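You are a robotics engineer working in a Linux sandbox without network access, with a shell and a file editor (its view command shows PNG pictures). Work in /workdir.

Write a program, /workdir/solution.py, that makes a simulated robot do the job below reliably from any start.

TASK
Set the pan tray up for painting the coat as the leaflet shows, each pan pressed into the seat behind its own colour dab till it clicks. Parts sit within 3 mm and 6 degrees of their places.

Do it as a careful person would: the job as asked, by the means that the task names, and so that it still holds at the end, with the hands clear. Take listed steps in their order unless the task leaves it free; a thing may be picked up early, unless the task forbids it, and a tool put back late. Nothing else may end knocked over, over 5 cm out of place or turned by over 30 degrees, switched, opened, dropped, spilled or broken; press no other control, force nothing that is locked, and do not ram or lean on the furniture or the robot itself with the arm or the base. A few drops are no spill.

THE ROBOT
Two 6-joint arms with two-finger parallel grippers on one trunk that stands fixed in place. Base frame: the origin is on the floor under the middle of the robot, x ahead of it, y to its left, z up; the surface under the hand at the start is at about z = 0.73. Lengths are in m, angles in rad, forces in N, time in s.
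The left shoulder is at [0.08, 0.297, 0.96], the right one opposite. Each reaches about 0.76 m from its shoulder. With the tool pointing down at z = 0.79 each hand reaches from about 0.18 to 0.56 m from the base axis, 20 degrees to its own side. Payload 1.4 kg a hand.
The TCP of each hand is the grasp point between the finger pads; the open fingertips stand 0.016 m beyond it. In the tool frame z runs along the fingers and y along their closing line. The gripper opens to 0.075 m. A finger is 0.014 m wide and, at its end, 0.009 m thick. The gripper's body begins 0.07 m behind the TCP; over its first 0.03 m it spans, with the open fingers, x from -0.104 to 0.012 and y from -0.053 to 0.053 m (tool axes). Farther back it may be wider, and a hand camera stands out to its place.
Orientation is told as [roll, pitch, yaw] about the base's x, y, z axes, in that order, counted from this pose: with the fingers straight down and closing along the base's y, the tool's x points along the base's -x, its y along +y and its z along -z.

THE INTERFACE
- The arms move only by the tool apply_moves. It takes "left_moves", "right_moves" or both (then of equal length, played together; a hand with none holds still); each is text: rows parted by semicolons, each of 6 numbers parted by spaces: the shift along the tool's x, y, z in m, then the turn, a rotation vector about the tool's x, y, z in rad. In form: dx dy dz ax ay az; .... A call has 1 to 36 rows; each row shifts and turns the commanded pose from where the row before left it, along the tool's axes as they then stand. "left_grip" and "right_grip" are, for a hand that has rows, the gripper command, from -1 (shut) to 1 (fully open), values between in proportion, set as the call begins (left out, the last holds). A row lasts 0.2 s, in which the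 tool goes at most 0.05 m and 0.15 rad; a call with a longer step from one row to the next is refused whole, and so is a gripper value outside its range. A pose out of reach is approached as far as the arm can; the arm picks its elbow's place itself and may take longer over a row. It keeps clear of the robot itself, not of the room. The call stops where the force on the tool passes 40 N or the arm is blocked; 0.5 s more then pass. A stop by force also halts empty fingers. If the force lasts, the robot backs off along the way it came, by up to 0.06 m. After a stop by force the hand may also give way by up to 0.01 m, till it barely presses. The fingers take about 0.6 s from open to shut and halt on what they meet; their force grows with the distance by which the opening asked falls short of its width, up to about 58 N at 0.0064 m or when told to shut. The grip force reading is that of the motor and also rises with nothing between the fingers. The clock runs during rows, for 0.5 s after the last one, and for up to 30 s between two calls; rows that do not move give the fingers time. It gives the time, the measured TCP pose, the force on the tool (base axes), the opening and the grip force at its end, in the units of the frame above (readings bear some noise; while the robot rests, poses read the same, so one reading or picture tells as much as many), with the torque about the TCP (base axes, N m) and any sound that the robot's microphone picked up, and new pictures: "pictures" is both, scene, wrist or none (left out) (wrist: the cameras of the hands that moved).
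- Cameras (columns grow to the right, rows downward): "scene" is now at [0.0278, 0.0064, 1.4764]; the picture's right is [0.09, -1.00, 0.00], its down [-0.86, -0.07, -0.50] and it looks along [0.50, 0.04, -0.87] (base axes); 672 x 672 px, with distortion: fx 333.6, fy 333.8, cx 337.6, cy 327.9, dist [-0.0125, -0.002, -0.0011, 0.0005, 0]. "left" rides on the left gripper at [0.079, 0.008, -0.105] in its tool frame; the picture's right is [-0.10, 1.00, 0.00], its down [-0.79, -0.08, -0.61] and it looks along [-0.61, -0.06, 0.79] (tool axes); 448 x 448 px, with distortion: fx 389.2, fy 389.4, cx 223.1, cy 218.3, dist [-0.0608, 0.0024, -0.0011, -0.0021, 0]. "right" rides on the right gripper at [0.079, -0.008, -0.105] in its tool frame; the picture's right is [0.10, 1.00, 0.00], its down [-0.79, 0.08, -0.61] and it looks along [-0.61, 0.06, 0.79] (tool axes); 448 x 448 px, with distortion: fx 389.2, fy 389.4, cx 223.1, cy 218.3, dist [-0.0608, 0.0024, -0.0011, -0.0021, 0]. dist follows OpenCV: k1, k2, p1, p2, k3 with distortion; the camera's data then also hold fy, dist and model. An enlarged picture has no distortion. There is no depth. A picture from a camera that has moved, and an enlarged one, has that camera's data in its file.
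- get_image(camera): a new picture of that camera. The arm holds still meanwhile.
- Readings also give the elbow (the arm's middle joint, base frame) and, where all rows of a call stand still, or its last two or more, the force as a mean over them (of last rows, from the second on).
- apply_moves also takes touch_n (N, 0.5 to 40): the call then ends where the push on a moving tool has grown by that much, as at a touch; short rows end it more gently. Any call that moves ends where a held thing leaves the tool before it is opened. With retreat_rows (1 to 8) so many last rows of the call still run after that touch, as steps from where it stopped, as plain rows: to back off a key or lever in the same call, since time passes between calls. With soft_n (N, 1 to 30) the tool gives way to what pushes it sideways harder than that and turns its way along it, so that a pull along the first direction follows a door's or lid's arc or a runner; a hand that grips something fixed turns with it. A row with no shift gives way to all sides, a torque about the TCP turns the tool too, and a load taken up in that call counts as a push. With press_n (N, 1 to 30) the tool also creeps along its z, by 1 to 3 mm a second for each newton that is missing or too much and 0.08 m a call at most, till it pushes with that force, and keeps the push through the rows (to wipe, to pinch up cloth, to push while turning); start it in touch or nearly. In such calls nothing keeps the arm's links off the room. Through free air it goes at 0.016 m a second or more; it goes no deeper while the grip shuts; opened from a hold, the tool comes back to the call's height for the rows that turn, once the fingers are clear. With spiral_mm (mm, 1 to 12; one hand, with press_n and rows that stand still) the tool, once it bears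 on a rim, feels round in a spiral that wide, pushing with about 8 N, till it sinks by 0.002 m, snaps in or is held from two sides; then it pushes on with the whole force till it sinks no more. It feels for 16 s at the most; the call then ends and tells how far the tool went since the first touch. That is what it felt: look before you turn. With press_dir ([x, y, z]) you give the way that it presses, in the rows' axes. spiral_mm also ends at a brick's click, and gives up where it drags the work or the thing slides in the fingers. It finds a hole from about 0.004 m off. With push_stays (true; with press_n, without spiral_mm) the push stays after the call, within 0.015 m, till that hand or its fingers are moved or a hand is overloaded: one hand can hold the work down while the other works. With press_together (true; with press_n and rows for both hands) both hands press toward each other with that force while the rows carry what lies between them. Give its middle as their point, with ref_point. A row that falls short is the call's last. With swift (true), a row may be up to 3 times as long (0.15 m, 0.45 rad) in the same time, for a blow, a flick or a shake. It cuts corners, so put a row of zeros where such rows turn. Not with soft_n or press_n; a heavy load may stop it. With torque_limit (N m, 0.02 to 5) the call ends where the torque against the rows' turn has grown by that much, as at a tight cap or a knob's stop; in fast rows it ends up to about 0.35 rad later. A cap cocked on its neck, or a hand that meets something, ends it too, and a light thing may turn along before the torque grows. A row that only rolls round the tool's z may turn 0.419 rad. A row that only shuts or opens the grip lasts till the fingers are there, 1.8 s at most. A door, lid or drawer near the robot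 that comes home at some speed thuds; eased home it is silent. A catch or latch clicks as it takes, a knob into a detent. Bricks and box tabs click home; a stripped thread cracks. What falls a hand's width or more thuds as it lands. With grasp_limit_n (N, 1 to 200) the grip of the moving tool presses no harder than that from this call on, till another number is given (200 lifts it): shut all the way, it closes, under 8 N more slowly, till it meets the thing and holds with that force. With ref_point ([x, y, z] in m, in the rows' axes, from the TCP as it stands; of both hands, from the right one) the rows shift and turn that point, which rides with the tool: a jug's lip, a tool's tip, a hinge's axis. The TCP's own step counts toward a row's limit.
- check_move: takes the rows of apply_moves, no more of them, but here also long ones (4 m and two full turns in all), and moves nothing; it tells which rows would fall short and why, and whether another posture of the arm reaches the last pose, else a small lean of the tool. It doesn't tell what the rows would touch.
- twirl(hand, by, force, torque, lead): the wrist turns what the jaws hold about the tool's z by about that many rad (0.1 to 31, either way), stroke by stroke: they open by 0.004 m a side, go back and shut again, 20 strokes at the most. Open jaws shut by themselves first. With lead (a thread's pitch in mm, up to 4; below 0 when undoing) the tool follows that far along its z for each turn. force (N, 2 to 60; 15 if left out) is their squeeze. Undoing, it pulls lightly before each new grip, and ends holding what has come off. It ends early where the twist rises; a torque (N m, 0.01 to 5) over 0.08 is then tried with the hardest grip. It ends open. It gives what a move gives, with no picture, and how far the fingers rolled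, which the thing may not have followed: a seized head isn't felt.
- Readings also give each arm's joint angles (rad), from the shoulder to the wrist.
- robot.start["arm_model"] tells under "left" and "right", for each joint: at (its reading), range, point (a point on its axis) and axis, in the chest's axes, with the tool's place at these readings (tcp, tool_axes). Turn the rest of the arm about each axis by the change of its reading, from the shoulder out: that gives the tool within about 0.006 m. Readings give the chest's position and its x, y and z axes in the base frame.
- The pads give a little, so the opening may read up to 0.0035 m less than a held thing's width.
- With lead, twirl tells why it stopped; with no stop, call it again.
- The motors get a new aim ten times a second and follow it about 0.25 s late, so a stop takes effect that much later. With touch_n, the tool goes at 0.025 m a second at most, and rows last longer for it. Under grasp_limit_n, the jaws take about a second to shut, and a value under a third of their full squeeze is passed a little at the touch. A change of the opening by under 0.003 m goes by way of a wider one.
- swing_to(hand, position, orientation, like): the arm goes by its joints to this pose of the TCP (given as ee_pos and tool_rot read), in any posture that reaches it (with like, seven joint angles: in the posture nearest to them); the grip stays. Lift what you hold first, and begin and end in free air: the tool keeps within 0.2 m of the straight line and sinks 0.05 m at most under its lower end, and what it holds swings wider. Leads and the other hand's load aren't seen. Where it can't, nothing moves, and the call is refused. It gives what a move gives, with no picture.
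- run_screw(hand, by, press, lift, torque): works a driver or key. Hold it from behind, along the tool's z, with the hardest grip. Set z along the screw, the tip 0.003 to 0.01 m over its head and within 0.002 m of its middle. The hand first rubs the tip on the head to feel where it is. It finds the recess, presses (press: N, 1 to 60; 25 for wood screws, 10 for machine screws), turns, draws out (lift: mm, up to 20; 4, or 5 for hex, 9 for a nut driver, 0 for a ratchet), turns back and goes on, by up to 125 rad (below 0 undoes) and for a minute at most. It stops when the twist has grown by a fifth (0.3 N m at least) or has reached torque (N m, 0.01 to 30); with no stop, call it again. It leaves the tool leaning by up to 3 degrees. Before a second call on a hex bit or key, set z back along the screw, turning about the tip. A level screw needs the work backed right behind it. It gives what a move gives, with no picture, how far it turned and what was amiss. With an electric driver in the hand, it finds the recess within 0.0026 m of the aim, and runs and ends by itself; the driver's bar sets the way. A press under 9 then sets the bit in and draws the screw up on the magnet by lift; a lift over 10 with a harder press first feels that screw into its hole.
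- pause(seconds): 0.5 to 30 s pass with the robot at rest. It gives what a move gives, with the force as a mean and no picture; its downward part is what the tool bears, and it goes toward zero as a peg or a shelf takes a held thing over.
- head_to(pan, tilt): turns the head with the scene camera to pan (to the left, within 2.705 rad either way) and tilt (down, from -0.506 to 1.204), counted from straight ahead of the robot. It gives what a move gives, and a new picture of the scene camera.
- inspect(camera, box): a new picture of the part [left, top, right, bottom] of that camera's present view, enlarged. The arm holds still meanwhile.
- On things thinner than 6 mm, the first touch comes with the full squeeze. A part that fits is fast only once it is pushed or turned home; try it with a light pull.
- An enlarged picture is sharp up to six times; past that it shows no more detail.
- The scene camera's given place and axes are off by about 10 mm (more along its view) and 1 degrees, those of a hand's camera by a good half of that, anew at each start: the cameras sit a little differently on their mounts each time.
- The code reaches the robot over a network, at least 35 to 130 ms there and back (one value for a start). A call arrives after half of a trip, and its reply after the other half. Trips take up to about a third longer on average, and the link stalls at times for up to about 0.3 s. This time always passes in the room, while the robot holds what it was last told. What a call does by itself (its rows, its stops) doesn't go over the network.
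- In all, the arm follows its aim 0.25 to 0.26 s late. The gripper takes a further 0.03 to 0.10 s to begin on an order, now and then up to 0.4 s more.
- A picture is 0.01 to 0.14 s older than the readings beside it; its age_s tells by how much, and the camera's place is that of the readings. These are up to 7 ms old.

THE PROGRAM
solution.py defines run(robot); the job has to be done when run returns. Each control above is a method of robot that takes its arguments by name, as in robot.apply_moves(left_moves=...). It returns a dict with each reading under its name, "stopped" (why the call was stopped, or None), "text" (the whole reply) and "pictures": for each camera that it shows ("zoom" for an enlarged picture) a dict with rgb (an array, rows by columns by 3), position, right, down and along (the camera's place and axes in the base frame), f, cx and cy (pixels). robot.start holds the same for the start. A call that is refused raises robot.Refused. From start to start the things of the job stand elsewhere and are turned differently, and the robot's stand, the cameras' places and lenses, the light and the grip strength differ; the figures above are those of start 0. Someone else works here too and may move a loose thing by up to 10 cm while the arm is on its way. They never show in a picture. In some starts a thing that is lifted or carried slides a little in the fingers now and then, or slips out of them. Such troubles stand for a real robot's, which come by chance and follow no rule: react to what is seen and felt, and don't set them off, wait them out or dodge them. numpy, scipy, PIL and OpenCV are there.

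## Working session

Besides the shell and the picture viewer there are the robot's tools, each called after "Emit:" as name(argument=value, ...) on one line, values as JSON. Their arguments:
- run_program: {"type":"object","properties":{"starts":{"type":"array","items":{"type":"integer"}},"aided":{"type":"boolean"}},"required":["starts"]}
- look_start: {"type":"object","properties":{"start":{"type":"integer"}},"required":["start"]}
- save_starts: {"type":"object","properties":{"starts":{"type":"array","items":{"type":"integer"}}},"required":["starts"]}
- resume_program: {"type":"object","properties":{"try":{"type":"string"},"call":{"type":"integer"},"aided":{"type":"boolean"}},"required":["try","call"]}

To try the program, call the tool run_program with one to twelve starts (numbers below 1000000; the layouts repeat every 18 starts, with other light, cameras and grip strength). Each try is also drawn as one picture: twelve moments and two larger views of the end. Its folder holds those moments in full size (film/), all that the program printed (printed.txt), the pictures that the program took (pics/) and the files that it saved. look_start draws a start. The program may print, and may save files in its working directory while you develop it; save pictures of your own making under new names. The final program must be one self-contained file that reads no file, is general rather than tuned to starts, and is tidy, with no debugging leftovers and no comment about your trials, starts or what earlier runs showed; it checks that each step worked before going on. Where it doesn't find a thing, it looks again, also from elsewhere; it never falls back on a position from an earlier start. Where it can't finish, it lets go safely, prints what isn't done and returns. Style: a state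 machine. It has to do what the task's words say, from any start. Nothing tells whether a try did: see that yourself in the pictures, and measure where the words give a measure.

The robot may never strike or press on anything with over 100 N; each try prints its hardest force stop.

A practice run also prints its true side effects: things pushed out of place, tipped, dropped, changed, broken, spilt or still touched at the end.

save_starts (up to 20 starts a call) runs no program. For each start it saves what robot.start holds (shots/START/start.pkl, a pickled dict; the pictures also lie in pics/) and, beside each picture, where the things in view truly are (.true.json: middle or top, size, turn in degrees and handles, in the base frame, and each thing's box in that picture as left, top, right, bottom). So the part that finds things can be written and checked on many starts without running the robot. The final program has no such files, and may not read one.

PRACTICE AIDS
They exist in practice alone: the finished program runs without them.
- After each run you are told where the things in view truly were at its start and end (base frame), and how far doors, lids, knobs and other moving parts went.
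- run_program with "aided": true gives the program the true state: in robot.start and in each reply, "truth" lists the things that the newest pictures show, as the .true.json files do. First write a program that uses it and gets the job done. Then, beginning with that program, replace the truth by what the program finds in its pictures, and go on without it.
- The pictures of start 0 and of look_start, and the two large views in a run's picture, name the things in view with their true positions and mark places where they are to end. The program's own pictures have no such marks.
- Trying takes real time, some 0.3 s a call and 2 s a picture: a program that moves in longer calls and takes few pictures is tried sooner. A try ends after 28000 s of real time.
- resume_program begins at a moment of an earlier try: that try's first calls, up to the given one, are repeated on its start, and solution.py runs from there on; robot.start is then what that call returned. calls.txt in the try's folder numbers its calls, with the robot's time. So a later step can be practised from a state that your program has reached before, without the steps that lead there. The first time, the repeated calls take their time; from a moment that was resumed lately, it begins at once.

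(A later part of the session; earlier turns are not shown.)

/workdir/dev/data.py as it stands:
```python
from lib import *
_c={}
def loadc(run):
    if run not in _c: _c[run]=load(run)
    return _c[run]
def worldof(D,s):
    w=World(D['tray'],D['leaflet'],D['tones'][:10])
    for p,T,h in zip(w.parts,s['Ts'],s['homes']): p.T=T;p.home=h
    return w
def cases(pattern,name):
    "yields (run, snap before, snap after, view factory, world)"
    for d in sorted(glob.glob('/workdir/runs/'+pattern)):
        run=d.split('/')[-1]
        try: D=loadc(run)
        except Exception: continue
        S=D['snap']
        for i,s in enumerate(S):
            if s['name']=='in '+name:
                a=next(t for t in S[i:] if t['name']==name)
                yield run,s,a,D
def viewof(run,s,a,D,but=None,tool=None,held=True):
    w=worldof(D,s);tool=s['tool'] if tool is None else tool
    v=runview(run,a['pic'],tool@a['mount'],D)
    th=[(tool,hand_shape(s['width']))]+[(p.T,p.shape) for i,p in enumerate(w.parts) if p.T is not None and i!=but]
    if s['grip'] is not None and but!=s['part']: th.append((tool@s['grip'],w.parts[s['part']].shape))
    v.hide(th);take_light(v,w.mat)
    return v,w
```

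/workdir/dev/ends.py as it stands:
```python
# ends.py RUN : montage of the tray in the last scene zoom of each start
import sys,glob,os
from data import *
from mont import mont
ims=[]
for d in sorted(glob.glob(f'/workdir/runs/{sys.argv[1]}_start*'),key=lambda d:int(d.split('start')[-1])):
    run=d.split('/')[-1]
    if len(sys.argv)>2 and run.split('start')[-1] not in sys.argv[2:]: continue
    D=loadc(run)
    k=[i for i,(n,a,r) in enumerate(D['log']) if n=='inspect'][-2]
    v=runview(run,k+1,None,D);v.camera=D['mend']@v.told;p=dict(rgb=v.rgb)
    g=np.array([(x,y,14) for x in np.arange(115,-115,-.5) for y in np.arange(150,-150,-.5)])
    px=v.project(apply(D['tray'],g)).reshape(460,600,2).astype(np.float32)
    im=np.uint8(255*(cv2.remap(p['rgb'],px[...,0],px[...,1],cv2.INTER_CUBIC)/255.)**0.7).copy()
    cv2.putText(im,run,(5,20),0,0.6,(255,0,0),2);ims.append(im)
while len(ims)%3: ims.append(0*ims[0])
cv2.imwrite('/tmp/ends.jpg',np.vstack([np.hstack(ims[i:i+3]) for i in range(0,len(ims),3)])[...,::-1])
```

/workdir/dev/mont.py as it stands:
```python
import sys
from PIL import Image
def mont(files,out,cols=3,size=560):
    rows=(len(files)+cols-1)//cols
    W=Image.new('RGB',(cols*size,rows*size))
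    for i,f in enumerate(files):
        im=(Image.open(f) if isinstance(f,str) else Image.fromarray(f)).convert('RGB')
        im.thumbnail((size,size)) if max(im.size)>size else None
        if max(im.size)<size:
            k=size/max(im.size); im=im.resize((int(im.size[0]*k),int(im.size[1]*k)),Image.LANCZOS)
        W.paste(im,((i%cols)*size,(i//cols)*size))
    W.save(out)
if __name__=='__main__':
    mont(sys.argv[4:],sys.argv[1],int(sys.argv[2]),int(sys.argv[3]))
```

Emit:
run_program(starts=[136,137,138,139,140,141,142,143,144,145,146,147])

```text
start 136: the program ran to its end; ended at 1156 s after 727 calls; force stops 0; side effects: none; picture: runs/036_start136/film.png
truly, at the start (base frame, m): steel dipper middle [0.504, -0.439, 0.745], turned 32.0 degrees; steel dipper middle [0.674, -0.279, 0.75], turned 72.0 degrees; mixing dish middle [0.304, -0.248, 0.744], turned -92.0 degrees; blue sable brush middle [0.376, -0.272, 0.751], turned 180.0 degrees; yellow sable brush middle [0.436, -0.272, 0.751], turned 180.0 degrees; olive green pan middle [0.37, 0.285, 0.745], turned -90.0 degrees; ultramarine blue pan middle [0.37, 0.227, 0.745], turned -90.0 degrees; lemon yellow pan middle [0.37, 0.169, 0.745], turned -90.0 degrees; crimson red pan middle [0.445, 0.285, 0.745], turned -90.0 degrees; chestnut orange pan middle [0.431, 0.218, 0.745], turned 158.0 degrees; rose pink pan middle [0.445, 0.169, 0.745], turned -90.0 degrees; white pan middle [0.52, 0.285, 0.745], turned -90.0 degrees; black pan middle [0.52, 0.227, 0.745], turned -90.0 degrees; violet pan middle [0.531, 0.179, 0.745], turned -52.0 degrees; umber brown pan middle [0.613, 0.277, 0.745], turned 38.0 degrees; pan tray middle [0.5, -0.02, 0.755], turned -90.0 degrees
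truly, at the end (base frame, m): steel dipper middle [0.569, -0.118, 0.764], turned 136.0 degrees; steel dipper middle [0.509, -0.118, 0.765], turned 85.0 degrees; mixing dish middle [0.441, -0.118, 0.758], turned -34.0 degrees; black brush rest middle [0.436, 0.033, 0.761], turned 90.0 degrees; blue sable brush middle [0.451, 0.005, 0.77], turned -179.0 degrees; yellow sable brush middle [0.422, 0.004, 0.77], turned -1.0 degrees; olive green pan middle [0.504, 0.014, 0.756], turned -90.0 degrees; ultramarine blue pan middle [0.504, 0.051, 0.756], turned -90.0 degrees; lemon yellow pan middle [0.568, 0.051, 0.756], turned 90.0 degrees; crimson red pan middle [0.568, -0.023, 0.756], turned 90.0 degrees; chestnut orange pan middle [0.568, 0.014, 0.756], turned 90.0 degrees; rose pink pan middle [0.568, -0.06, 0.756], turned 90.0 degrees; white pan middle [0.568, 0.088, 0.756], turned -90.0 degrees; black pan middle [0.504, -0.06, 0.756], turned -90.0 degrees; violet pan middle [0.504, 0.088, 0.756], turned -91.0 degrees; umber brown pan middle [0.504, -0.023, 0.756], turned 90.0 degrees
[269] pan 5 of the back row: the right hand does not get to its aim
real 1956 cpu 219 calls 727 catches 10 pops 1

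start 137: the program ran to its end; ended at 1013 s after 683 calls; force stops 0; side effects: none; picture: runs/036_start137/film.png
truly, at the start (base frame, m): steel dipper middle [0.355, -0.067, 0.749], turned -158.0 degrees; steel dipper middle [0.356, -0.26, 0.749], turned -42.0 degrees; mixing dish middle [0.555, -0.174, 0.747], turned -150.0 degrees; blue sable brush middle [0.426, -0.222, 0.751], turned -180.0 degrees; yellow sable brush middle [0.486, -0.222, 0.751], turned -180.0 degrees; olive green pan middle [0.42, 0.335, 0.745], turned -90.0 degrees; ultramarine blue pan middle [0.415, 0.286, 0.745], turned 160.0 degrees; lemon yellow pan middle [0.402, 0.22, 0.745], turned 152.0 degrees; crimson red pan middle [0.495, 0.335, 0.745], turned -90.0 degrees; chestnut orange pan middle [0.495, 0.277, 0.745], turned -90.0 degrees; rose pink pan middle [0.495, 0.219, 0.745], turned -90.0 degrees; white pan middle [0.559, 0.355, 0.745], turned -104.0 degrees; black pan middle [0.57, 0.277, 0.745], turned -90.0 degrees; violet pan middle [0.558, 0.229, 0.745], turned -71.0 degrees; umber brown pan middle [0.645, 0.335, 0.745], turned -90.0 degrees; pan tray work mat middle [0.54, 0.03, 0.742], turned -90.0 degrees
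truly, at the end (base frame, m): steel dipper middle [0.619, -0.068, 0.764], turned 106.0 degrees; steel dipper middle [0.559, -0.068, 0.764], turned -121.0 degrees; mixing dish middle [0.491, -0.068, 0.758], turned -145.0 degrees; black brush rest middle [0.487, 0.083, 0.761], turned 90.0 degrees; blue sable brush middle [0.501, 0.054, 0.77], turned -1.0 degrees; yellow sable brush middle [0.473, 0.053, 0.77], turned -1.0 degrees; olive green pan middle [0.555, 0.064, 0.756], turned -90.0 degrees; ultramarine blue pan middle [0.555, 0.101, 0.756], turned 89.0 degrees; lemon yellow pan middle [0.619, 0.101, 0.756], turned 90.0 degrees; crimson red pan middle [0.619, 0.027, 0.756], turned -90.0 degrees; chestnut orange pan middle [0.619, 0.064, 0.756], turned -90.0 degrees; rose pink pan middle [0.619, -0.01, 0.756], turned -91.0 degrees; white pan middle [0.619, 0.138, 0.756], turned -90.0 degrees; black pan middle [0.555, -0.01, 0.756], turned -90.0 degrees; violet pan middle [0.555, 0.138, 0.756], turned -90.0 degrees; umber brown pan middle [0.555, 0.027, 0.756], turned -90.0 degrees
[635] yellow brush: it does not sit in its seat
real 1802 cpu 200 calls 683 catches 10 pops 1

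start 138: the program ran to its end; ended at 858 s after 496 calls; force stops 0; side effects: none; picture: runs/036_start138/film.png
truly, at the start (base frame, m): steel dipper middle [0.459, -0.219, 0.753], turned -73.0 degrees; steel dipper middle [0.525, -0.299, 0.749], turned -179.0 degrees; mixing dish middle [0.389, -0.334, 0.744], turned 60.0 degrees; black brush rest middle [0.258, -0.35, 0.742], turned -137.0 degrees; blue sable brush middle [0.226, -0.222, 0.751], turned -180.0 degrees; yellow sable brush middle [0.286, -0.222, 0.751], turned -180.0 degrees; olive green pan middle [0.22, 0.335, 0.745], turned -90.0 degrees; ultramarine blue pan middle [0.22, 0.277, 0.745], turned -90.0 degrees; lemon yellow pan middle [0.22, 0.219, 0.745], turned -90.0 degrees; crimson red pan middle [0.295, 0.335, 0.745], turned -90.0 degrees; chestnut orange pan middle [0.295, 0.277, 0.745], turned -90.0 degrees; rose pink pan middle [0.276, 0.231, 0.745], turned 47.0 degrees; white pan middle [0.37, 0.335, 0.745], turned -90.0 degrees; black pan middle [0.37, 0.277, 0.745], turned -90.0 degrees; violet pan middle [0.37, 0.219, 0.745], turned -90.0 degrees; umber brown pan middle [0.427, 0.315, 0.745], turned 136.0 degrees
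truly, at the end (base frame, m): steel dipper middle [0.418, -0.067, 0.764], turned 137.0 degrees; steel dipper middle [0.359, -0.067, 0.764], turned -97.0 degrees; mixing dish middle [0.29, -0.068, 0.758], turned 116.0 degrees; black brush rest middle [0.286, 0.083, 0.761], turned -90.0 degrees; blue sable brush middle [0.3, 0.055, 0.77], turned 0.0 degrees; yellow sable brush middle [0.273, 0.055, 0.77], turned -180.0 degrees; olive green pan middle [0.354, 0.064, 0.756], turned -90.0 degrees; ultramarine blue pan middle [0.354, 0.101, 0.756], turned -90.0 degrees; lemon yellow pan middle [0.418, 0.101, 0.756], turned -90.0 degrees; crimson red pan middle [0.418, 0.027, 0.756], turned 90.0 degrees; chestnut orange pan middle [0.418, 0.064, 0.756], turned -90.0 degrees; rose pink pan middle [0.418, -0.01, 0.756], turned -90.0 degrees; white pan middle [0.418, 0.138, 0.756], turned -90.0 degrees; black pan middle [0.354, -0.01, 0.756], turned -90.0 degrees; violet pan middle [0.354, 0.138, 0.756], turned -90.0 degrees; umber brown pan middle [0.354, 0.027, 0.756], turned 90.0 degrees
real 1534 cpu 199 calls 496 catches 10 pops 0

start 139: the program ran to its end; ended at 1358 s after 787 calls; force stops 0; side effects: none; picture: runs/036_start139/film.png
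truly, at the start (base frame, m): steel dipper middle [0.397, -0.154, 0.753], turned -24.0 degrees; steel dipper middle [0.209, -0.164, 0.75], turned -55.0 degrees; mixing dish middle [0.503, -0.32, 0.739], turned -2.0 degrees; black brush rest middle [0.39, -0.29, 0.747], turned 10.0 degrees; blue sable brush middle [0.276, -0.172, 0.751], turned 180.0 degrees; yellow sable brush middle [0.336, -0.172, 0.751], turned 180.0 degrees; olive green pan middle [0.27, 0.385, 0.745], turned -90.0 degrees; ultramarine blue pan middle [0.27, 0.327, 0.745], turned -90.0 degrees; lemon yellow pan middle [0.27, 0.269, 0.745], turned -90.0 degrees; crimson red pan middle [0.345, 0.385, 0.745], turned -90.0 degrees; chestnut orange pan middle [0.345, 0.327, 0.745], turned -90.0 degrees; rose pink pan middle [0.33, 0.267, 0.745], turned -99.0 degrees; white pan middle [0.42, 0.385, 0.745], turned -90.0 degrees; black pan middle [0.431, 0.327, 0.745], turned -159.0 degrees; violet pan middle [0.42, 0.269, 0.745], turned -90.0 degrees; umber brown pan middle [0.488, 0.392, 0.745], turned -138.0 degrees
truly, at the end (base frame, m): steel dipper middle [0.469, -0.018, 0.767], turned -44.0 degrees; steel dipper middle [0.409, -0.018, 0.764], turned 51.0 degrees; mixing dish middle [0.34, -0.018, 0.758], turned -159.0 degrees; black brush rest middle [0.336, 0.132, 0.761], turned 90.0 degrees; blue sable brush middle [0.35, 0.105, 0.77], turned -179.0 degrees; yellow sable brush middle [0.322, 0.105, 0.77], turned -179.0 degrees; olive green pan middle [0.404, 0.114, 0.756], turned 90.0 degrees; ultramarine blue pan middle [0.404, 0.151, 0.756], turned 90.0 degrees; lemon yellow pan middle [0.468, 0.151, 0.756], turned -90.0 degrees; crimson red pan middle [0.468, 0.077, 0.756], turned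 90.0 degrees; chestnut orange pan middle [0.468, 0.114, 0.756], turned 90.0 degrees; rose pink pan middle [0.468, 0.04, 0.756], turned 90.0 degrees; white pan middle [0.468, 0.188, 0.756], turned -90.0 degrees; black pan middle [0.404, 0.04, 0.756], turned 90.0 degrees; violet pan middle [0.404, 0.188, 0.756], turned -90.0 degrees; umber brown pan middle [0.404, 0.077, 0.756], turned 90.0 degrees
[548] front dipper: it does not go into its seat
real 2543 cpu 360 calls 787 catches 10 pops 0

start 140: the program ran to its end; ended at 1015 s after 640 calls; force stops 0; side effects: none; picture: runs/036_start140/film.png
truly, at the start (base frame, m): steel dipper middle [0.368, -0.314, 0.745], turned 19.0 degrees; mixing dish middle [0.275, 0.055, 0.747], turned -51.0 degrees; black brush rest middle [0.574, -0.169, 0.75], turned -24.0 degrees; blue sable brush middle [0.326, -0.172, 0.751], turned 180.0 degrees; yellow sable brush middle [0.386, -0.172, 0.751], turned 180.0 degrees; olive green pan middle [0.32, 0.385, 0.745], turned -90.0 degrees; ultramarine blue pan middle [0.32, 0.327, 0.745], turned -90.0 degrees; lemon yellow pan middle [0.32, 0.269, 0.745], turned -90.0 degrees; crimson red pan middle [0.395, 0.385, 0.745], turned -90.0 degrees; chestnut orange pan middle [0.395, 0.327, 0.745], turned -90.0 degrees; rose pink pan middle [0.395, 0.269, 0.745], turned -90.0 degrees; white pan middle [0.47, 0.385, 0.745], turned -90.0 degrees; black pan middle [0.47, 0.327, 0.745], turned -90.0 degrees; violet pan middle [0.47, 0.269, 0.745], turned -90.0 degrees; umber brown pan middle [0.545, 0.385, 0.745], turned -90.0 degrees; pan tray middle [0.45, 0.08, 0.755], turned -90.0 degrees
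truly, at the end (base frame, m): steel dipper middle [0.458, -0.018, 0.764], turned 140.0 degrees; steel dipper middle [0.518, -0.017, 0.764], turned -89.0 degrees; mixing dish middle [0.391, -0.018, 0.758], turned -54.0 degrees; black brush rest middle [0.386, 0.133, 0.761], turned 90.0 degrees; blue sable brush middle [0.4, 0.105, 0.77], turned -1.0 degrees; yellow sable brush middle [0.372, 0.103, 0.77], turned -180.0 degrees; olive green pan middle [0.454, 0.114, 0.756], turned 90.0 degrees; ultramarine blue pan middle [0.454, 0.151, 0.756], turned 90.0 degrees; lemon yellow pan middle [0.518, 0.151, 0.756], turned -90.0 degrees; crimson red pan middle [0.518, 0.077, 0.756], turned -90.0 degrees; chestnut orange pan middle [0.518, 0.114, 0.756], turned 90.0 degrees; rose pink pan middle [0.518, 0.04, 0.756], turned -90.0 degrees; white pan middle [0.518, 0.188, 0.756], turned -90.0 degrees; black pan middle [0.454, 0.04, 0.756], turned 90.0 degrees; violet pan middle [0.454, 0.188, 0.756], turned -90.0 degrees; umber brown pan middle [0.454, 0.077, 0.756], turned -90.0 degrees
[596] yellow brush: it does not sit in its seat
real 1798 cpu 211 calls 640 catches 10 pops 0

start 141: the program ran to its end; ended at 1379 s after 875 calls; force stops 0; side effects: none; picture: runs/036_start141/film.png
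truly, at the start (base frame, m): mixing dish middle [0.608, -0.202, 0.747], turned -81.0 degrees; black brush rest middle [0.397, -0.095, 0.75], turned 64.0 degrees; blue sable brush middle [0.426, -0.222, 0.751], turned -180.0 degrees; yellow sable brush middle [0.486, -0.222, 0.751], turned -180.0 degrees; olive green pan middle [0.42, 0.335, 0.745], turned -90.0 degrees; ultramarine blue pan middle [0.42, 0.277, 0.745], turned -90.0 degrees; lemon yellow pan middle [0.417, 0.207, 0.745], turned 53.0 degrees; crimson red pan middle [0.495, 0.335, 0.745], turned -90.0 degrees; chestnut orange pan middle [0.475, 0.275, 0.745], turned 52.0 degrees; rose pink pan middle [0.495, 0.219, 0.745], turned -90.0 degrees; white pan middle [0.551, 0.335, 0.745], turned -148.0 degrees; black pan middle [0.57, 0.277, 0.745], turned -90.0 degrees; violet pan middle [0.57, 0.219, 0.745], turned -90.0 degrees; umber brown pan middle [0.645, 0.335, 0.745], turned -90.0 degrees; pan tray work mat middle [0.54, 0.03, 0.742], turned -90.0 degrees; pan tray middle [0.55, 0.03, 0.755], turned -90.0 degrees
truly, at the end (base frame, m): steel dipper middle [0.619, -0.068, 0.764], turned 22.0 degrees; steel dipper middle [0.559, -0.068, 0.764], turned -23.0 degrees; mixing dish middle [0.491, -0.069, 0.758], turned 146.0 degrees; black brush rest middle [0.487, 0.083, 0.761], turned 90.0 degrees; blue sable brush middle [0.501, 0.055, 0.77], turned -1.0 degrees; yellow sable brush middle [0.472, 0.055, 0.77], turned -1.0 degrees; olive green pan middle [0.555, 0.064, 0.756], turned -90.0 degrees; ultramarine blue pan middle [0.555, 0.101, 0.756], turned -90.0 degrees; lemon yellow pan middle [0.619, 0.101, 0.756], turned 90.0 degrees; crimson red pan middle [0.619, 0.027, 0.756], turned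 -89.0 degrees; chestnut orange pan middle [0.619, 0.064, 0.756], turned 90.0 degrees; rose pink pan middle [0.619, -0.01, 0.756], turned 90.0 degrees; white pan middle [0.619, 0.138, 0.756], turned -90.0 degrees; black pan middle [0.555, -0.01, 0.756], turned 90.0 degrees; violet pan middle [0.555, 0.138, 0.756], turned -90.0 degrees; umber brown pan middle [0.555, 0.027, 0.756], turned -90.0 degrees
[354] pan 2 of the front row: it sits badly in the fingers
[457] pan 3 of the front row: it does not click, and is to be set in anew
real 2362 cpu 308 calls 875 catches 10 pops 2

start 142: the program ran to its end; ended at 1077 s after 648 calls; force stops 0; side effects: none; picture: runs/036_start142/film.png
truly, at the start (base frame, m): steel dipper middle [0.494, -0.216, 0.753], turned -74.0 degrees; steel dipper middle [0.383, -0.444, 0.745], turned -27.0 degrees; mixing dish middle [0.265, -0.057, 0.746], turned -23.0 degrees; blue sable brush middle [0.326, -0.272, 0.751], turned 180.0 degrees; yellow sable brush middle [0.386, -0.272, 0.751], turned 180.0 degrees; olive green pan middle [0.32, 0.285, 0.745], turned -90.0 degrees; ultramarine blue pan middle [0.32, 0.227, 0.745], turned -90.0 degrees; lemon yellow pan middle [0.32, 0.169, 0.745], turned -90.0 degrees; crimson red pan middle [0.395, 0.285, 0.745], turned -90.0 degrees; chestnut orange pan middle [0.412, 0.223, 0.745], turned -159.0 degrees; rose pink pan middle [0.395, 0.169, 0.745], turned -90.0 degrees; white pan middle [0.47, 0.285, 0.745], turned -90.0 degrees; black pan middle [0.482, 0.223, 0.745], turned -167.0 degrees; violet pan middle [0.47, 0.169, 0.745], turned -90.0 degrees; umber brown pan middle [0.545, 0.285, 0.745], turned -90.0 degrees; pan tray middle [0.45, -0.02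, 0.755], turned -90.0 degrees
truly, at the end (base frame, m): steel dipper middle [0.519, -0.118, 0.764], turned -44.0 degrees; steel dipper middle [0.459, -0.117, 0.764], turned 38.0 degrees; mixing dish middle [0.391, -0.119, 0.758], turned 130.0 degrees; black brush rest middle [0.386, 0.032, 0.761], turned -90.0 degrees; blue sable brush middle [0.4, 0.005, 0.77], turned -179.0 degrees; yellow sable brush middle [0.372, 0.006, 0.77], turned -180.0 degrees; olive green pan middle [0.454, 0.014, 0.756], turned -90.0 degrees; ultramarine blue pan middle [0.454, 0.051, 0.756], turned -90.0 degrees; lemon yellow pan middle [0.518, 0.051, 0.756], turned 90.0 degrees; crimson red pan middle [0.518, -0.023, 0.756], turned 89.0 degrees; chestnut orange pan middle [0.518, 0.014, 0.756], turned -90.0 degrees; rose pink pan middle [0.518, -0.06, 0.756], turned -90.0 degrees; white pan middle [0.518, 0.088, 0.756], turned -90.0 degrees; black pan middle [0.454, -0.06, 0.756], turned -90.0 degrees; violet pan middle [0.454, 0.088, 0.756], turned -90.0 degrees; umber brown pan middle [0.454, -0.023, 0.756], turned 91.0 degrees
real 1840 cpu 215 calls 648 catches 10 pops 1

start 143: the program ran to its end; ended at 1024 s after 655 calls; force stops 0; side effects: none; picture: runs/036_start143/film.png
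truly, at the start (base frame, m): steel dipper middle [0.456, -0.363, 0.753], turned 106.0 degrees; steel dipper middle [0.527, -0.332, 0.753], turned -87.0 degrees; black brush rest middle [0.328, -0.149, 0.75], turned -167.0 degrees; blue sable brush middle [0.326, -0.272, 0.751], turned -180.0 degrees; yellow sable brush middle [0.386, -0.272, 0.751], turned -180.0 degrees; olive green pan middle [0.301, 0.269, 0.745], turned 84.0 degrees; ultramarine blue pan middle [0.32, 0.227, 0.745], turned -90.0 degrees; lemon yellow pan middle [0.32, 0.169, 0.745], turned -90.0 degrees; crimson red pan middle [0.395, 0.285, 0.745], turned -90.0 degrees; chestnut orange pan middle [0.401, 0.214, 0.745], turned 104.0 degrees; rose pink pan middle [0.395, 0.169, 0.745], turned -90.0 degrees; white pan middle [0.47, 0.285, 0.745], turned -90.0 degrees; black pan middle [0.47, 0.227, 0.745], turned -90.0 degrees; violet pan middle [0.47, 0.169, 0.745], turned -90.0 degrees; umber brown pan middle [0.545, 0.285, 0.745], turned -90.0 degrees; pan tray middle [0.45, -0.02, 0.755], turned -90.0 degrees
truly, at the end (base frame, m): steel dipper middle [0.458, -0.117, 0.764], turned -84.0 degrees; steel dipper middle [0.518, -0.117, 0.764], turned 79.0 degrees; mixing dish middle [0.391, -0.118, 0.758], turned -133.0 degrees; black brush rest middle [0.386, 0.033, 0.761], turned 90.0 degrees; blue sable brush middle [0.4, 0.006, 0.77], turned -180.0 degrees; yellow sable brush middle [0.373, 0.006, 0.77], turned -179.0 degrees; olive green pan middle [0.454, 0.014, 0.756], turned 90.0 degrees; ultramarine blue pan middle [0.454, 0.051, 0.756], turned -91.0 degrees; lemon yellow pan middle [0.518, 0.051, 0.756], turned -90.0 degrees; crimson red pan middle [0.518, -0.023, 0.756],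 turned -90.0 degrees; chestnut orange pan middle [0.518, 0.014, 0.756], turned 90.0 degrees; rose pink pan middle [0.518, -0.06, 0.756], turned -90.0 degrees; white pan middle [0.518, 0.088, 0.756], turned -90.0 degrees; black pan middle [0.454, -0.06, 0.756], turned -90.0 degrees; violet pan middle [0.454, 0.088, 0.756], turned -91.0 degrees; umber brown pan middle [0.454, -0.023, 0.756], turned -91.0 degrees
[131] pan 4 of the back row: the right hand does not get to its aim
real 1850 cpu 206 calls 655 catches 10 pops 0

start 144: the program ran to its end; ended at 880 s after 565 calls; force stops 0; side effects: none; picture: runs/036_start144/film.png
truly, at the start (base frame, m): steel dipper middle [0.466, -0.22, 0.753], turned 25.0 degrees; mixing dish middle [0.535, -0.164, 0.747], turned -10.0 degrees; black brush rest middle [0.279, -0.041, 0.75], turned -45.0 degrees; blue sable brush middle [0.326, -0.222, 0.751], turned -180.0 degrees; yellow sable brush middle [0.386, -0.222, 0.751], turned -180.0 degrees; olive green pan middle [0.32, 0.335, 0.745], turned -90.0 degrees; ultramarine blue pan middle [0.32, 0.277, 0.745], turned -90.0 degrees; lemon yellow pan middle [0.32, 0.219, 0.745], turned -90.0 degrees; crimson red pan middle [0.395, 0.335, 0.745], turned -90.0 degrees; chestnut orange pan middle [0.395, 0.277, 0.745], turned -90.0 degrees; rose pink pan middle [0.395, 0.219, 0.745], turned -90.0 degrees; white pan middle [0.47, 0.335, 0.745], turned -90.0 degrees; black pan middle [0.47, 0.277, 0.745], turned -90.0 degrees; violet pan middle [0.463, 0.201, 0.745], turned -112.0 degrees; umber brown pan middle [0.545, 0.335, 0.745], turned -90.0 degrees; pan tray middle [0.45, 0.03, 0.755], turned -90.0 degrees
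truly, at the end (base frame, m): steel dipper middle [0.459, -0.068, 0.764], turned -22.0 degrees; steel dipper middle [0.519, -0.067, 0.764], turned 11.0 degrees; mixing dish middle [0.391, -0.067, 0.758], turned 13.0 degrees; black brush rest middle [0.386, 0.082, 0.761], turned -90.0 degrees; blue sable brush middle [0.4, 0.055, 0.77], turned -1.0 degrees; yellow sable brush middle [0.373, 0.056, 0.77], turned -176.0 degrees; olive green pan middle [0.454, 0.064, 0.756], turned 90.0 degrees; ultramarine blue pan middle [0.454, 0.101, 0.756], turned -90.0 degrees; lemon yellow pan middle [0.518, 0.101, 0.756], turned -90.0 degrees; crimson red pan middle [0.518, 0.027, 0.756], turned -90.0 degrees; chestnut orange pan middle [0.518, 0.064, 0.756], turned -90.0 degrees; rose pink pan middle [0.518, -0.01, 0.756], turned 90.0 degrees; white pan middle [0.518, 0.138, 0.756], turned -90.0 degrees; black pan middle [0.454, -0.01, 0.756], turned -90.0 degrees; violet pan middle [0.454, 0.138, 0.756], turned -90.0 degrees; umber brown pan middle [0.454, 0.027, 0.756], turned 90.0 degrees
real 1478 cpu 151 calls 565 catches 10 pops 1

start 145: the program ran to its end; ended at 1568 s after 937 calls; force stops 0; side effects: none; picture: runs/036_start145/film.png
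truly, at the start (base frame, m): steel dipper middle [0.53, -0.309, 0.753], turned -16.0 degrees; mixing dish middle [0.356, -0.064, 0.744], turned -125.0 degrees; black brush rest middle [0.685, -0.03, 0.75], turned 156.0 degrees; blue sable brush middle [0.426, -0.222, 0.751], turned 180.0 degrees; yellow sable brush middle [0.486, -0.222, 0.751], turned 180.0 degrees; olive green pan middle [0.44, 0.335, 0.745], turned -94.0 degrees; ultramarine blue pan middle [0.42, 0.277, 0.745], turned -90.0 degrees; lemon yellow pan middle [0.42, 0.219, 0.745], turned -90.0 degrees; crimson red pan middle [0.495, 0.335, 0.745], turned -90.0 degrees; chestnut orange pan middle [0.495, 0.277, 0.745], turned -90.0 degrees; rose pink pan middle [0.495, 0.219, 0.745], turned -90.0 degrees; white pan middle [0.59, 0.335, 0.745], turned 177.0 degrees; black pan middle [0.57, 0.277, 0.745], turned -90.0 degrees; violet pan middle [0.57, 0.219, 0.745], turned -90.0 degrees; umber brown pan middle [0.642, 0.352, 0.745], turned 84.0 degrees; pan tray work mat middle [0.54, 0.03, 0.742], turned -90.0 degrees
truly, at the end (base frame, m): steel dipper middle [0.559, -0.067, 0.764], turned -61.0 degrees; steel dipper middle [0.62, -0.068, 0.764], turned -74.0 degrees; mixing dish middle [0.491, -0.068, 0.758], turned -69.0 degrees; black brush rest middle [0.487, 0.082, 0.761], turned 90.0 degrees; blue sable brush middle [0.501, 0.053, 0.77], turned -1.0 degrees; yellow sable brush middle [0.473, 0.055, 0.77], turned -175.0 degrees; olive green pan middle [0.555, 0.064, 0.756], turned -90.0 degrees; ultramarine blue pan middle [0.555, 0.101, 0.756], turned -90.0 degrees; lemon yellow pan middle [0.619, 0.101, 0.756], turned -90.0 degrees; crimson red pan middle [0.619, 0.027, 0.756],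 turned -90.0 degrees; chestnut orange pan middle [0.619, 0.064, 0.756], turned -90.0 degrees; rose pink pan middle [0.619, -0.01, 0.756], turned 91.0 degrees; white pan middle [0.619, 0.138, 0.756], turned -90.0 degrees; black pan middle [0.555, -0.01, 0.756], turned 90.0 degrees; violet pan middle [0.555, 0.138, 0.756], turned -91.0 degrees; umber brown pan middle [0.555, 0.027, 0.756], turned 90.0 degrees
[172] pan 4 of the back row: it sits badly in the fingers
[296] pan 5 of the back row: it does not go into its seat
[860] blue brush: it does not sit in its seat
real 2721 cpu 408 calls 937 catches 10 pops 0

start 146: the program ran to its end; ended at 976 s after 598 calls; force stops 0; side effects: none; picture: runs/036_start146/film.png
truly, at the start (base frame, m): steel dipper middle [0.495, -0.137, 0.753], turned -16.0 degrees; mixing dish middle [0.34, 0.191, 0.747], turned -50.0 degrees; black brush rest middle [0.727, -0.168, 0.742], turned -85.0 degrees; blue sable brush middle [0.376, -0.122, 0.751], turned 180.0 degrees; yellow sable brush middle [0.436, -0.122, 0.751], turned 180.0 degrees; olive green pan middle [0.37, 0.435, 0.745], turned -90.0 degrees; ultramarine blue pan middle [0.37, 0.377, 0.745], turned -90.0 degrees; lemon yellow pan middle [0.37, 0.319, 0.745], turned -90.0 degrees; crimson red pan middle [0.445, 0.435, 0.745], turned -90.0 degrees; chestnut orange pan middle [0.445, 0.377, 0.745], turned -90.0 degrees; rose pink pan middle [0.445, 0.319, 0.745], turned -90.0 degrees; white pan middle [0.52, 0.435, 0.745], turned -90.0 degrees; black pan middle [0.52, 0.377, 0.745], turned -90.0 degrees; violet pan middle [0.52, 0.319, 0.745], turned -90.0 degrees; pan tray work mat middle [0.49, 0.13, 0.742], turned -90.0 degrees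; pan tray middle [0.5, 0.13, 0.755], turned -90.0 degrees
truly, at the end (base frame, m): steel dipper middle [0.569, 0.032, 0.764], turned 73.0 degrees; steel dipper middle [0.509, 0.032, 0.764], turned -56.0 degrees; mixing dish middle [0.44, 0.031, 0.758], turned -117.0 degrees; black brush rest middle [0.436, 0.183, 0.761], turned 90.0 degrees; blue sable brush middle [0.451, 0.155, 0.77], turned 180.0 degrees; yellow sable brush middle [0.422, 0.153, 0.77], turned -180.0 degrees; olive green pan middle [0.504, 0.164, 0.756], turned 90.0 degrees; ultramarine blue pan middle [0.504, 0.201, 0.756], turned 90.0 degrees; lemon yellow pan middle [0.568, 0.201, 0.756], turned -90.0 degrees; crimson red pan middle [0.568, 0.127, 0.756], turned -90.0 degrees; chestnut orange pan middle [0.568, 0.164, 0.756], turned -90.0 degrees; rose pink pan middle [0.568, 0.09, 0.756], turned -90.0 degrees; white pan middle [0.568, 0.238, 0.756], turned -90.0 degrees; black pan middle [0.504, 0.09, 0.756], turned 90.0 degrees; violet pan middle [0.504, 0.238, 0.756], turned -90.0 degrees; umber brown pan middle [0.504, 0.127, 0.756], turned 90.0 degrees
[563] yellow brush: it does not sit in its seat
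real 1649 cpu 185 calls 598 catches 10 pops 0

start 147: the program ran to its end; ended at 955 s after 583 calls; force stops 0; side effects: none; picture: runs/036_start147/film.png
truly, at the start (base frame, m): steel dipper middle [0.633, -0.122, 0.753], turned 88.0 degrees; mixing dish middle [0.358, -0.127, 0.744], turned 162.0 degrees; black brush rest middle [0.569, -0.309, 0.742], turned -178.0 degrees; blue sable brush middle [0.426, -0.172, 0.751], turned -180.0 degrees; yellow sable brush middle [0.486, -0.172, 0.751], turned -180.0 degrees; olive green pan middle [0.42, 0.385, 0.745], turned -90.0 degrees; ultramarine blue pan middle [0.42, 0.327, 0.745], turned -90.0 degrees; lemon yellow pan middle [0.42, 0.269, 0.745], turned -90.0 degrees; crimson red pan middle [0.495, 0.385, 0.745], turned -90.0 degrees; chestnut orange pan middle [0.478, 0.331, 0.745], turned -11.0 degrees; rose pink pan middle [0.495, 0.269, 0.745], turned -90.0 degrees; white pan middle [0.582, 0.373, 0.745], turned -134.0 degrees; black pan middle [0.57, 0.327, 0.745], turned -90.0 degrees; violet pan middle [0.57, 0.269, 0.745], turned -90.0 degrees; umber brown pan middle [0.645, 0.385, 0.745], turned -90.0 degrees; pan tray work mat middle [0.54, 0.08, 0.742], turned -90.0 degrees
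truly, at the end (base frame, m): steel dipper middle [0.619, -0.017, 0.764], turned 120.0 degrees; steel dipper middle [0.559, -0.017, 0.764], turned 20.0 degrees; mixing dish middle [0.491, -0.017, 0.758], turned -128.0 degrees; black brush rest middle [0.487, 0.133, 0.761], turned -90.0 degrees; blue sable brush middle [0.501, 0.107, 0.77], turned 0.0 degrees; yellow sable brush middle [0.473, 0.106, 0.77], turned 0.0 degrees; olive green pan middle [0.554, 0.114, 0.756], turned -90.0 degrees; ultramarine blue pan middle [0.554, 0.151, 0.756], turned -90.0 degrees; lemon yellow pan middle [0.618, 0.151, 0.756], turned -90.0 degrees; crimson red pan middle [0.618, 0.077, 0.756], turned -90.0 degrees; chestnut orange pan middle [0.618, 0.114, 0.756], turned -90.0 degrees; rose pink pan middle [0.618, 0.04, 0.756], turned -90.0 degrees; white pan middle [0.618, 0.188, 0.756], turned -89.0 degrees; black pan middle [0.554, 0.04, 0.756], turned -90.0 degrees; violet pan middle [0.554, 0.188, 0.756], turned -90.0 degrees; umber brown pan middle [0.554, 0.077, 0.756], turned -90.0 degrees
real 1747 cpu 242 calls 583 catches 10 pops 0
```

```bash
cd /workdir; python3 dev/ends.py 036 139 147 145; grep -nE "==|check|PRINT|survey" runs/036_start139/trace.txt | tail -32 | cut -c1-170
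```

```text
64:[112 t214.6] == pan 4 of the back row at [344. 369. 745.] tilt 0: left c3.7 w34/48 lean 0,0 slack 46,28 
76:[137 t261.6]   check 0.98 off [ 0.1 -0.  -1.  -1.   0.  -0.1] home True
77:[137 t261.6] == pan 5 of the back row at [328. 251. 745.] tilt 0: left c4.7 w34/48 lean 10,10 slack 29,34 
89:[164 t314.3]   check 0.91 off [-0.1 -0.3 -1.   3.4  0.4 -0.7] home True
90:[164 t314.3] == pan 1 of the front row at [418. 252. 745.] tilt 0: left c2.7 w24/38 lean 0,0 slack 48,46 
102:[189 t348.9]   check 0.93 off [-0.6 -0.1 -0.2 -0.5 -0.7  0.1] home True
103:[189 t348.9] == pan 2 of the front row at [269. 312. 745.] tilt 0: left c3.3 w34/48 lean 0,0 slack 24,47 
115:[219 t399.9]   check 0.98 off [ 0.  -0.2 -1.  -0.9 -0.1 -0.3] home True
116:[219 t399.9] == pan 3 of the front row at [270. 370. 745.] tilt 0: left c3.3 w34/48 lean 0,0 slack 29,44 
128:[247 t452.6]   check 0.99 off [-0.1 -0.1 -0.7 -1.  -0.1 -0.1] home True
129:[247 t452.6] == pan 4 of the front row at [487. 374. 745.] tilt 0: left c3.3 w34/48 lean 0,0 slack 35,40 
141:[276 t503.2]   check 0.97 off [-0.1 -0.1 -0.7 -0.8 -0.2 -0.3] home True
142:[276 t503.2] == pan 5 of the front row at [430. 310. 745.] tilt 0: left c3.4 w34/48 lean 0,0 slack 47,35 
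154:[300 t542.0]   check 0.98 off [-0.1 -0.2 -1.  -0.8 -0.1 -0.2] home True
155:[301 t549.6] == back dipper at [ 390. -170.  753.] tilt 0: right c1.4 w38/52 lean 0,0 slack 52,29 
168:[334 t593.1]   check 0.81 off [-0.5  0.2  0.1  0.  -0.4  0. ] home True
169:[334 t593.1] == front dipper at [ 201. -179.  750.] tilt 17: right c9.7 w38/52 lean 24,40 slack 45,35 via [ 393. -136.  753.]
175:[365 t643.8] survey tray [395.9   64.06] 0.84  missing [] doubted []
176:[365 t643.8] == front dipper at [ 389. -139.  753.] tilt 1: right c1.2 w38/52 lean 1,0 slack 51,39 
349:[548 t933.2] PRINT front dipper: it does not go into its seat
353:[570 t968.1] survey tray [395.9   64.06] 0.84  missing [] doubted []
354:[570 t968.1] == front dipper at [247. -52. 753.] tilt 0: right c1.2 w38/52 lean 0,0 slack 53,39 
367:[600 t1028.8]   check 0.84 off [ 0.6 -0.1  0.7  0.3  0.  -0. ] home True
368:[600 t1028.8] == mixing dish at [ 493. -337.  739.] tilt 1: right c3.1 w52/66 lean 1,0 slack 41,47 
381:[636 t1102.1]   check 0.74 off [-0.3  1.2 -0.5  0.3 -0.7  0. ] home True
382:[636 t1102.1] == brush rest at [ 381. -307.  747.] tilt 11: right c4.3 w8/22 lean 11,20 slack 40,42 
426:[704 t1215.4]   check 0.85 off [-0.2  0.1  0.5  0.2  0.2 -0.3] home True
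427:[704 t1215.4] == blue brush at [ 268. -186.  751.] tilt 1: right c3.2 w10/24 lean 9,10 slack 30,37 
444:[741 t1276.2]   check 0.87 off [ 0.1  0.2 -0.   0.  -0.   0.1] home True
445:[741 t1276.2] == yellow brush at [ 328. -187.  751.] tilt 1: right c2.9 w10/24 lean 9,10 slack 43,41 
472:[784 t1349.1]   check 0.83 off [ 0.2  0.1 -0.  -0.   0.   0.3] home True
474:[787 t1358.0] survey tray [395.9   64.06] 0.79  missing [] doubted []
```

View /tmp/ends.jpg

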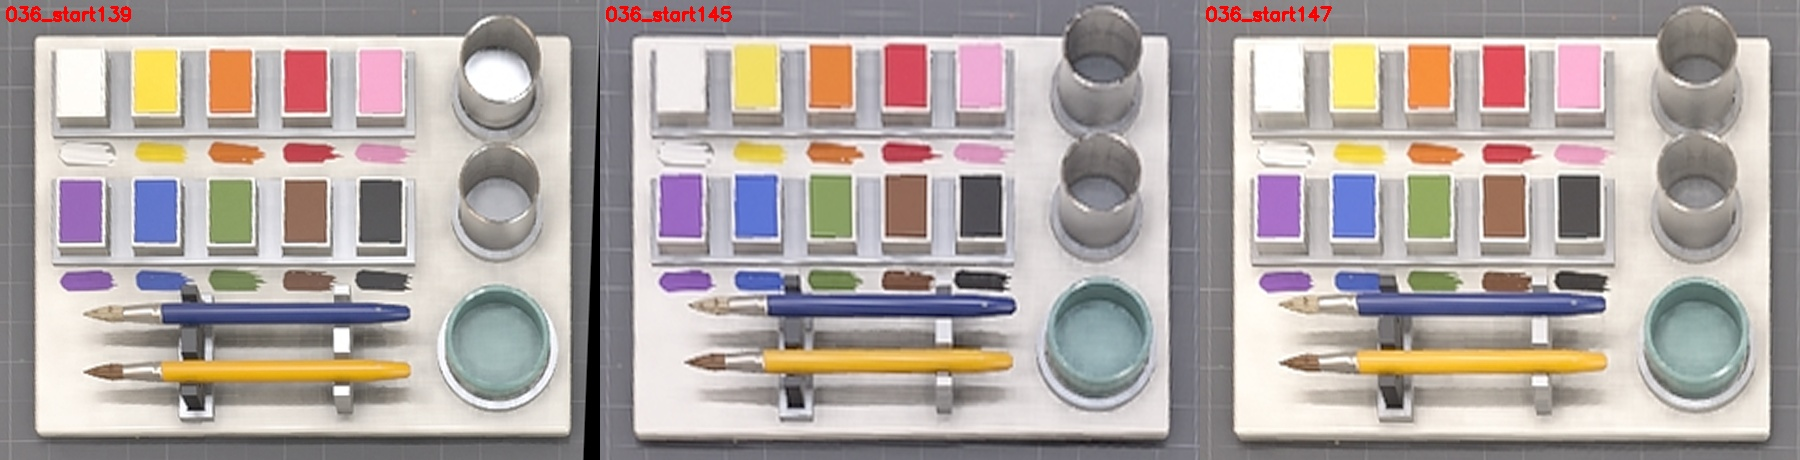

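```bash
cd /workdir; awk -F'[][ ]' '$2>=365 && $2<=412' runs/036_start139/trace.txt | cut -c1-150; awk -F'[][ ]' '$2>=540 && $2<=602' runs/036_start139/trace.txt | cut -c1-150; ls runs/036_start139 | grep -E "ov_0(3[89]|40|54|59|60|78)" | tr '\n' ' '
```

```text
[365 t643.8] survey tray [395.9   64.06] 0.84  missing [] doubted []
[365 t643.8] == front dipper at [ 389. -139.  753.] tilt 1: right c1.2 w38/52 lean 1,0 slack 51,39 
[367 t656.2]   spot 0.88 d [ 0.9 -0.9 -0.4  0.   0.  -0.1] err [ -7.1 -17.1  -1.3  -1.   -0.3  -1.9]
[369 t659.4]   spot 0.87 d [ 0.1 -0.3 -0.1 -0.  -0.1  0. ] err [ -7.3 -17.4  -1.4  -1.   -0.4  -1.9]
[374 t666.1]   feel 0.76 w 37.3 grip-plan [-1.1  0.4  0.1 -0.  -0.4 -0. ]
[376 t670.1]   feel 0.84 w 37.3 grip-plan [-1.1  0.4  0.2 -0.  -0.2 -0. ]
[376 t670.1]   bearing 0.88 d [ 0.6  0.1  0.4 -0.1 -0.3 -0.1] off [ 4.   1.2 22.   0.3 -1.   0. ] lead [0. 0. 0.]
[378 t672.6]   feel 0.84 w 37.3 grip-plan [-1.2  0.4  0.3 -0.1 -0.3 -0. ]
[378 t672.6]   bearing 0.88 d [ 0.  -0.1 -0.   0.  -0.   0.1] off [ 0.4 -0.5 11.3 -0.2 -0.1 -0. ] lead [ 0.   0.4 -0.4]
[387 t682.2]   sink 9 miss [-0.   0.5  5.7] lead [  0.8  -0.6 -14.9] Fz 7.4
[388 t683.0]   feel 0.80 w 37.3 grip-plan [-1.2  0.3  0.3 -0.1 -0.3 -0. ]
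[388 t683.0]   bearing 0.88 d [-0.4 -0.2  0.8  0.  -0.1  0. ] off [-0.4  0.3  6.5  0.2 -0.2 -0. ] lead [  0.8  -0.6 -14.9]
[389 t684.6]   pressed: clicked False eased False
[390 t685.5]   feel 0.80 w 37.3 grip-plan [-1.2  0.3  0.3 -0.1 -0.3 -0. ]
[390 t685.5]   bearing 0.89 d [-0.1  0.3 -0.6 -0.   0.   0. ] off [-0.3  0.3  7.   0.2 -0.1 -0. ] lead [ 0.   0.1 -5. ]
[392 t688.4]   feel 0.80 w 37.3 grip-plan [-1.2  0.3  0.3 -0.1 -0.3 -0. ]
[392 t688.4]   bearing 0.88 d [-0.  -0.1 -0.1 -0.  -0.  -0. ] off [-0.3  0.3  7.   0.2 -0.2 -0. ] lead [-0.9  0.9 -5.1]
[394 t691.4]   feel 0.81 w 37.3 grip-plan [-1.2  0.3  0.2 -0.1 -0.3 -0. ]
[394 t691.4]   bearing 0.88 d [ 0.8 -0.7  0.2  0.   0.1 -0.2] off [-0.3  0.4  7.3  0.1  0.   0. ] lead [-1.1  1.  -5.1]
[396 t694.3]   feel 0.81 w 37.3 grip-plan [-1.2  0.3  0.3 -0.1 -0.4 -0. ]
[396 t694.3]   bearing 0.88 d [ 0.  -0.1 -0.1  0.  -0.  -0. ] off [-0.3  0.7  7.2  0.1  0.   0. ] lead [-2.   1.3 -5.1]
[398 t697.8]   feel 0.77 w 37.3 grip-plan [-1.3  0.3  0.4 -0.1 -0.4 -0. ]
[398 t697.8]   bearing 0.89 d [ 0.  -0.2 -0.1  0.   0.   0.1] off [-0.6  1.   7.1  0.1  0.   0. ] lead [-2.7  1.3 -5.2]
[400 t700.7]   feel 0.75 w 37.3 grip-plan [-1.3  0.3  0.5 -0.1 -0.4 -0. ]
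[400 t700.7]   bearing 0.88 d [ 0.1  0.   0.  -0.   0.  -0. ] off [-0.8  1.2  6.9  0.  -0.  -0. ] lead [-3.7  1.1 -4.9]
[402 t703.5]   feel 0.75 w 37.3 grip-plan [-1.4  0.3  0.5 -0.1 -0.4 -0. ]
[402 t703.5]   bearing 0.88 d [-0.2  0.2  0.  -0.  -0.   0. ] off [-0.8  1.1  6.8  0.1 -0.1 -0. ] lead [-3.2  0.3 -5. ]
[404 t707.4]   feel 0.75 w 37.3 grip-plan [-1.4  0.3  0.6 -0.1 -0.4 -0. ]
[404 t707.4]   bearing 0.89 d [-0.   0.1  0.  -0.   0.  -0. ] off [-0.8  1.1  6.7  0.  -0.1 -0. ] lead [-2.6 -0.6 -5. ]
[406 t710.2]   feel 0.77 w 37.3 grip-plan [-1.4  0.3  0.6 -0.1 -0.5 -0. ]
[406 t710.2]   bearing 0.88 d [-0.3  0.9 -0.1  0.1  0.1  0.1] off [-0.8  1.   6.8  0.1 -0.2 -0. ] lead [-2.2 -0.6 -5.1]
[408 t713.1]   feel 0.75 w 37.3 grip-plan [-1.4  0.3  0.6 -0.1 -0.4 -0. ]
[408 t713.1]   bearing 0.89 d [-0.1  0.3 -0.1 -0.  -0.   0. ] off [-0.8  0.9  6.8  0.1 -0.2 -0. ] lead [-1.7 -1.2 -5.1]
[410 t716.0]   feel 0.78 w 37.3 grip-plan [-1.4  0.3  0.6 -0.1 -0.4 -0. ]
[410 t716.0]   bearing 0.89 d [-0.3  0.4  0.1 -0.  -0.1  0. ] off [-0.8  0.7  6.8  0.1 -0.2 -0. ] lead [-1.2 -1.6 -4.9]
[412 t718.9]   feel 0.77 w 37.3 grip-plan [-1.4  0.3  0.6 -0.  -0.4 -0. ]
[412 t718.9]   bearing 0.88 d [-0.4  0.5  0.3 -0.  -0.   0.1] off [-0.7  0.6  6.8  0.1 -0.2 -0. ] lead [-0.9 -1.7 -4.7]
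[540 t921.5]   feel 0.78 w 37.3 grip-plan [-1.4  0.3  0.6  0.  -0.4  0. ]
[540 t921.5]   bearing 0.90 d [-0.3  0.1 -0.   0.1  0.  -0. ] off [-2.7  3.2  5.2 -0.   0.4  0. ] lead [-0.6 -4.5 -5.3]
[542 t924.2]   feel 0.78 w 37.3 grip-plan [-1.3  0.3  0.6  0.  -0.3  0. ]
[542 t924.2]   bearing 0.90 d [ 0.1  0.2  0.  -0.   0.   0. ] off [-2.4  2.2  5.1  0.1  0.5  0. ] lead [ 0.3 -4.9 -4.9]
[544 t926.8]   feel 0.79 w 37.3 grip-plan [-1.3  0.3  0.6  0.1 -0.3  0. ]
[544 t926.8]   bearing 0.89 d [-0.2  0.   0.  -0.   0.1  0.1] off [-2.3  2.   5.1  0.1  0.5  0. ] lead [ 0.8 -5.5 -4.8]
[546 t929.5]   feel 0.77 w 37.3 grip-plan [-1.3  0.3  0.5  0.1 -0.2  0. ]
[546 t929.5]   bearing 0.88 d [-0.4 -0.1  0.1  0.1  0.1 -0. ] off [-2.2  1.5  5.   0.3  0.2  0. ] lead [ 1.3 -5.9 -4.8]
[548 t933.2]   feel 0.77 w 37.3 grip-plan [-1.3  0.3  0.5  0.1 -0.3  0. ]
[548 t933.2]   bearing 0.88 d [ 0.1  0.2  0.2 -0.1 -0.   0. ] off [-2.1 -0.   4.9  0.2  0.4  0. ] lead [ 2.4 -4.7 -4.7]
[548 t933.2]   eased: False lead [ 2.4 -4.7 -4.7]
[548 t933.2] PRINT front dipper: it does not go into its seat
[551 t944.6]   recover
[552 t945.4]   feel 0.75 w 37.3 grip-plan [-0.   0.   0.1  0.   0.3 -0. ]
[563 t957.4]   sink 10 miss [1.1 1.1 0.2] lead [ -4.2  -4.3 -12.2] Fz 8.4
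[570 t968.1] survey tray [395.9   64.06] 0.84  missing [] doubted []
[570 t968.1] == front dipper at [247. -52. 753.] tilt 0: right c1.2 w38/52 lean 0,0 slack 53,39 
[572 t989.3]   spot 0.82 d [ 0.9  1.5 -1.3 -0.1 -0.8 -0.1] err [ -5.8 -16.3  -3.8  -1.2  -1.2  -1.9]
[574 t992.3]   spot 0.81 d [-0.5  0.9  0.  -0.   0.  -0. ] err [ -5.8 -16.   -3.9  -1.2  -1.2  -1.9]
[579 t999.3]   feel 0.82 w 37.3 grip-plan [ 0.7  0.2  1.3  0.3 -0.1 -0. ]
[581 t1003.6]   feel 0.87 w 37.3 grip-plan [ 0.8  0.2  1.3  0.3 -0.3 -0. ]
[581 t1003.6]   bearing 0.88 d [-1.6  0.5  1.  -0.4  0.6  0.1] off [-0.7  2.4 24.5  0.3  0.4  0. ] lead [0. 0. 0.]
[583 t1007.5]   feel 0.88 w 37.3 grip-plan [ 0.8  0.2  1.5  0.3 -0.4 -0. ]
[583 t1007.5]   bearing 0.88 d [ 0.2 -0.2 -0.2 -0.1 -0.  -0.1] off [-0.9 -0.   9.9 -0.1  0.4  0. ] lead [0.8 0.1 0.9]
[595 t1021.2]   sink 12 miss [ 0.8  0.  -0.2] lead [ -3.   -0.8 -15. ] Fz 5.3
[596 t1022.0]   feel 0.86 w 37.3 grip-plan [ 0.6  0.2  1.7  0.4 -0.5  0. ]
[596 t1022.0]   bearing 0.88 d [-0.  -0.2  1.2 -0.  -0.   0.1] off [ 0.7 -0.   0.8 -0.  -0.2  0. ] lead [ -3.   -0.8 -15. ]
[597 t1025.1]   pressed: clicked False eased False
[600 t1028.8]   bearing 0.88 d [-0.1  0.4 -1.5  0.3  0.  -0. ] 
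[600 t1028.8]   check 0.84 off [ 0.6 -0.1  0.7  0.3  0.  -0. ] home True
[600 t1028.8] == mixing dish at [ 493. -337.  739.] tilt 1: right c3.1 w52/66 lean 1,0 slack 41,47 
ov_0388_feel.jpg ov_0388_tray.jpg ov_0390_feel.jpg ov_0390_tray.jpg ov_0392_feel.jpg ov_0392_tray.jpg ov_0394_feel.jpg ov_0394_tray.jpg ov_0396_feel.jpg ov_0396_tray.jpg ov_0398_feel.jpg ov_0398_tray.jpg ov_0400_feel.jpg ov_0400_tray.jpg ov_0402_feel.jpg ov_0402_tray.jpg ov_0404_feel.jpg ov_0404_tray.jpg ov_0406_feel.jpg ov_0406_tray.jpg ov_0408_feel.jpg ov_0408_tray.jpg ov_0540_feel.jpg ov_0540_tray.jpg ov_0542_feel.jpg ov_0542_tray.jpg ov_0544_feel.jpg ov_0544_tray.jpg ov_0546_feel.jpg ov_0546_tray.jpg ov_0548_feel.jpg ov_0548_tray.jpg ov_0596_feel.jpg ov_0596_tray.jpg ov_0600_check.jpg ov_0600_tray.jpg ov_0603_spot.jpg ov_0606_spot.jpg ov_0780_feel.jpg ov_0780_tray.jpg ov_0784_check.jpg ov_0784_tray.jpg ov_0787_survey0.jpg 
```

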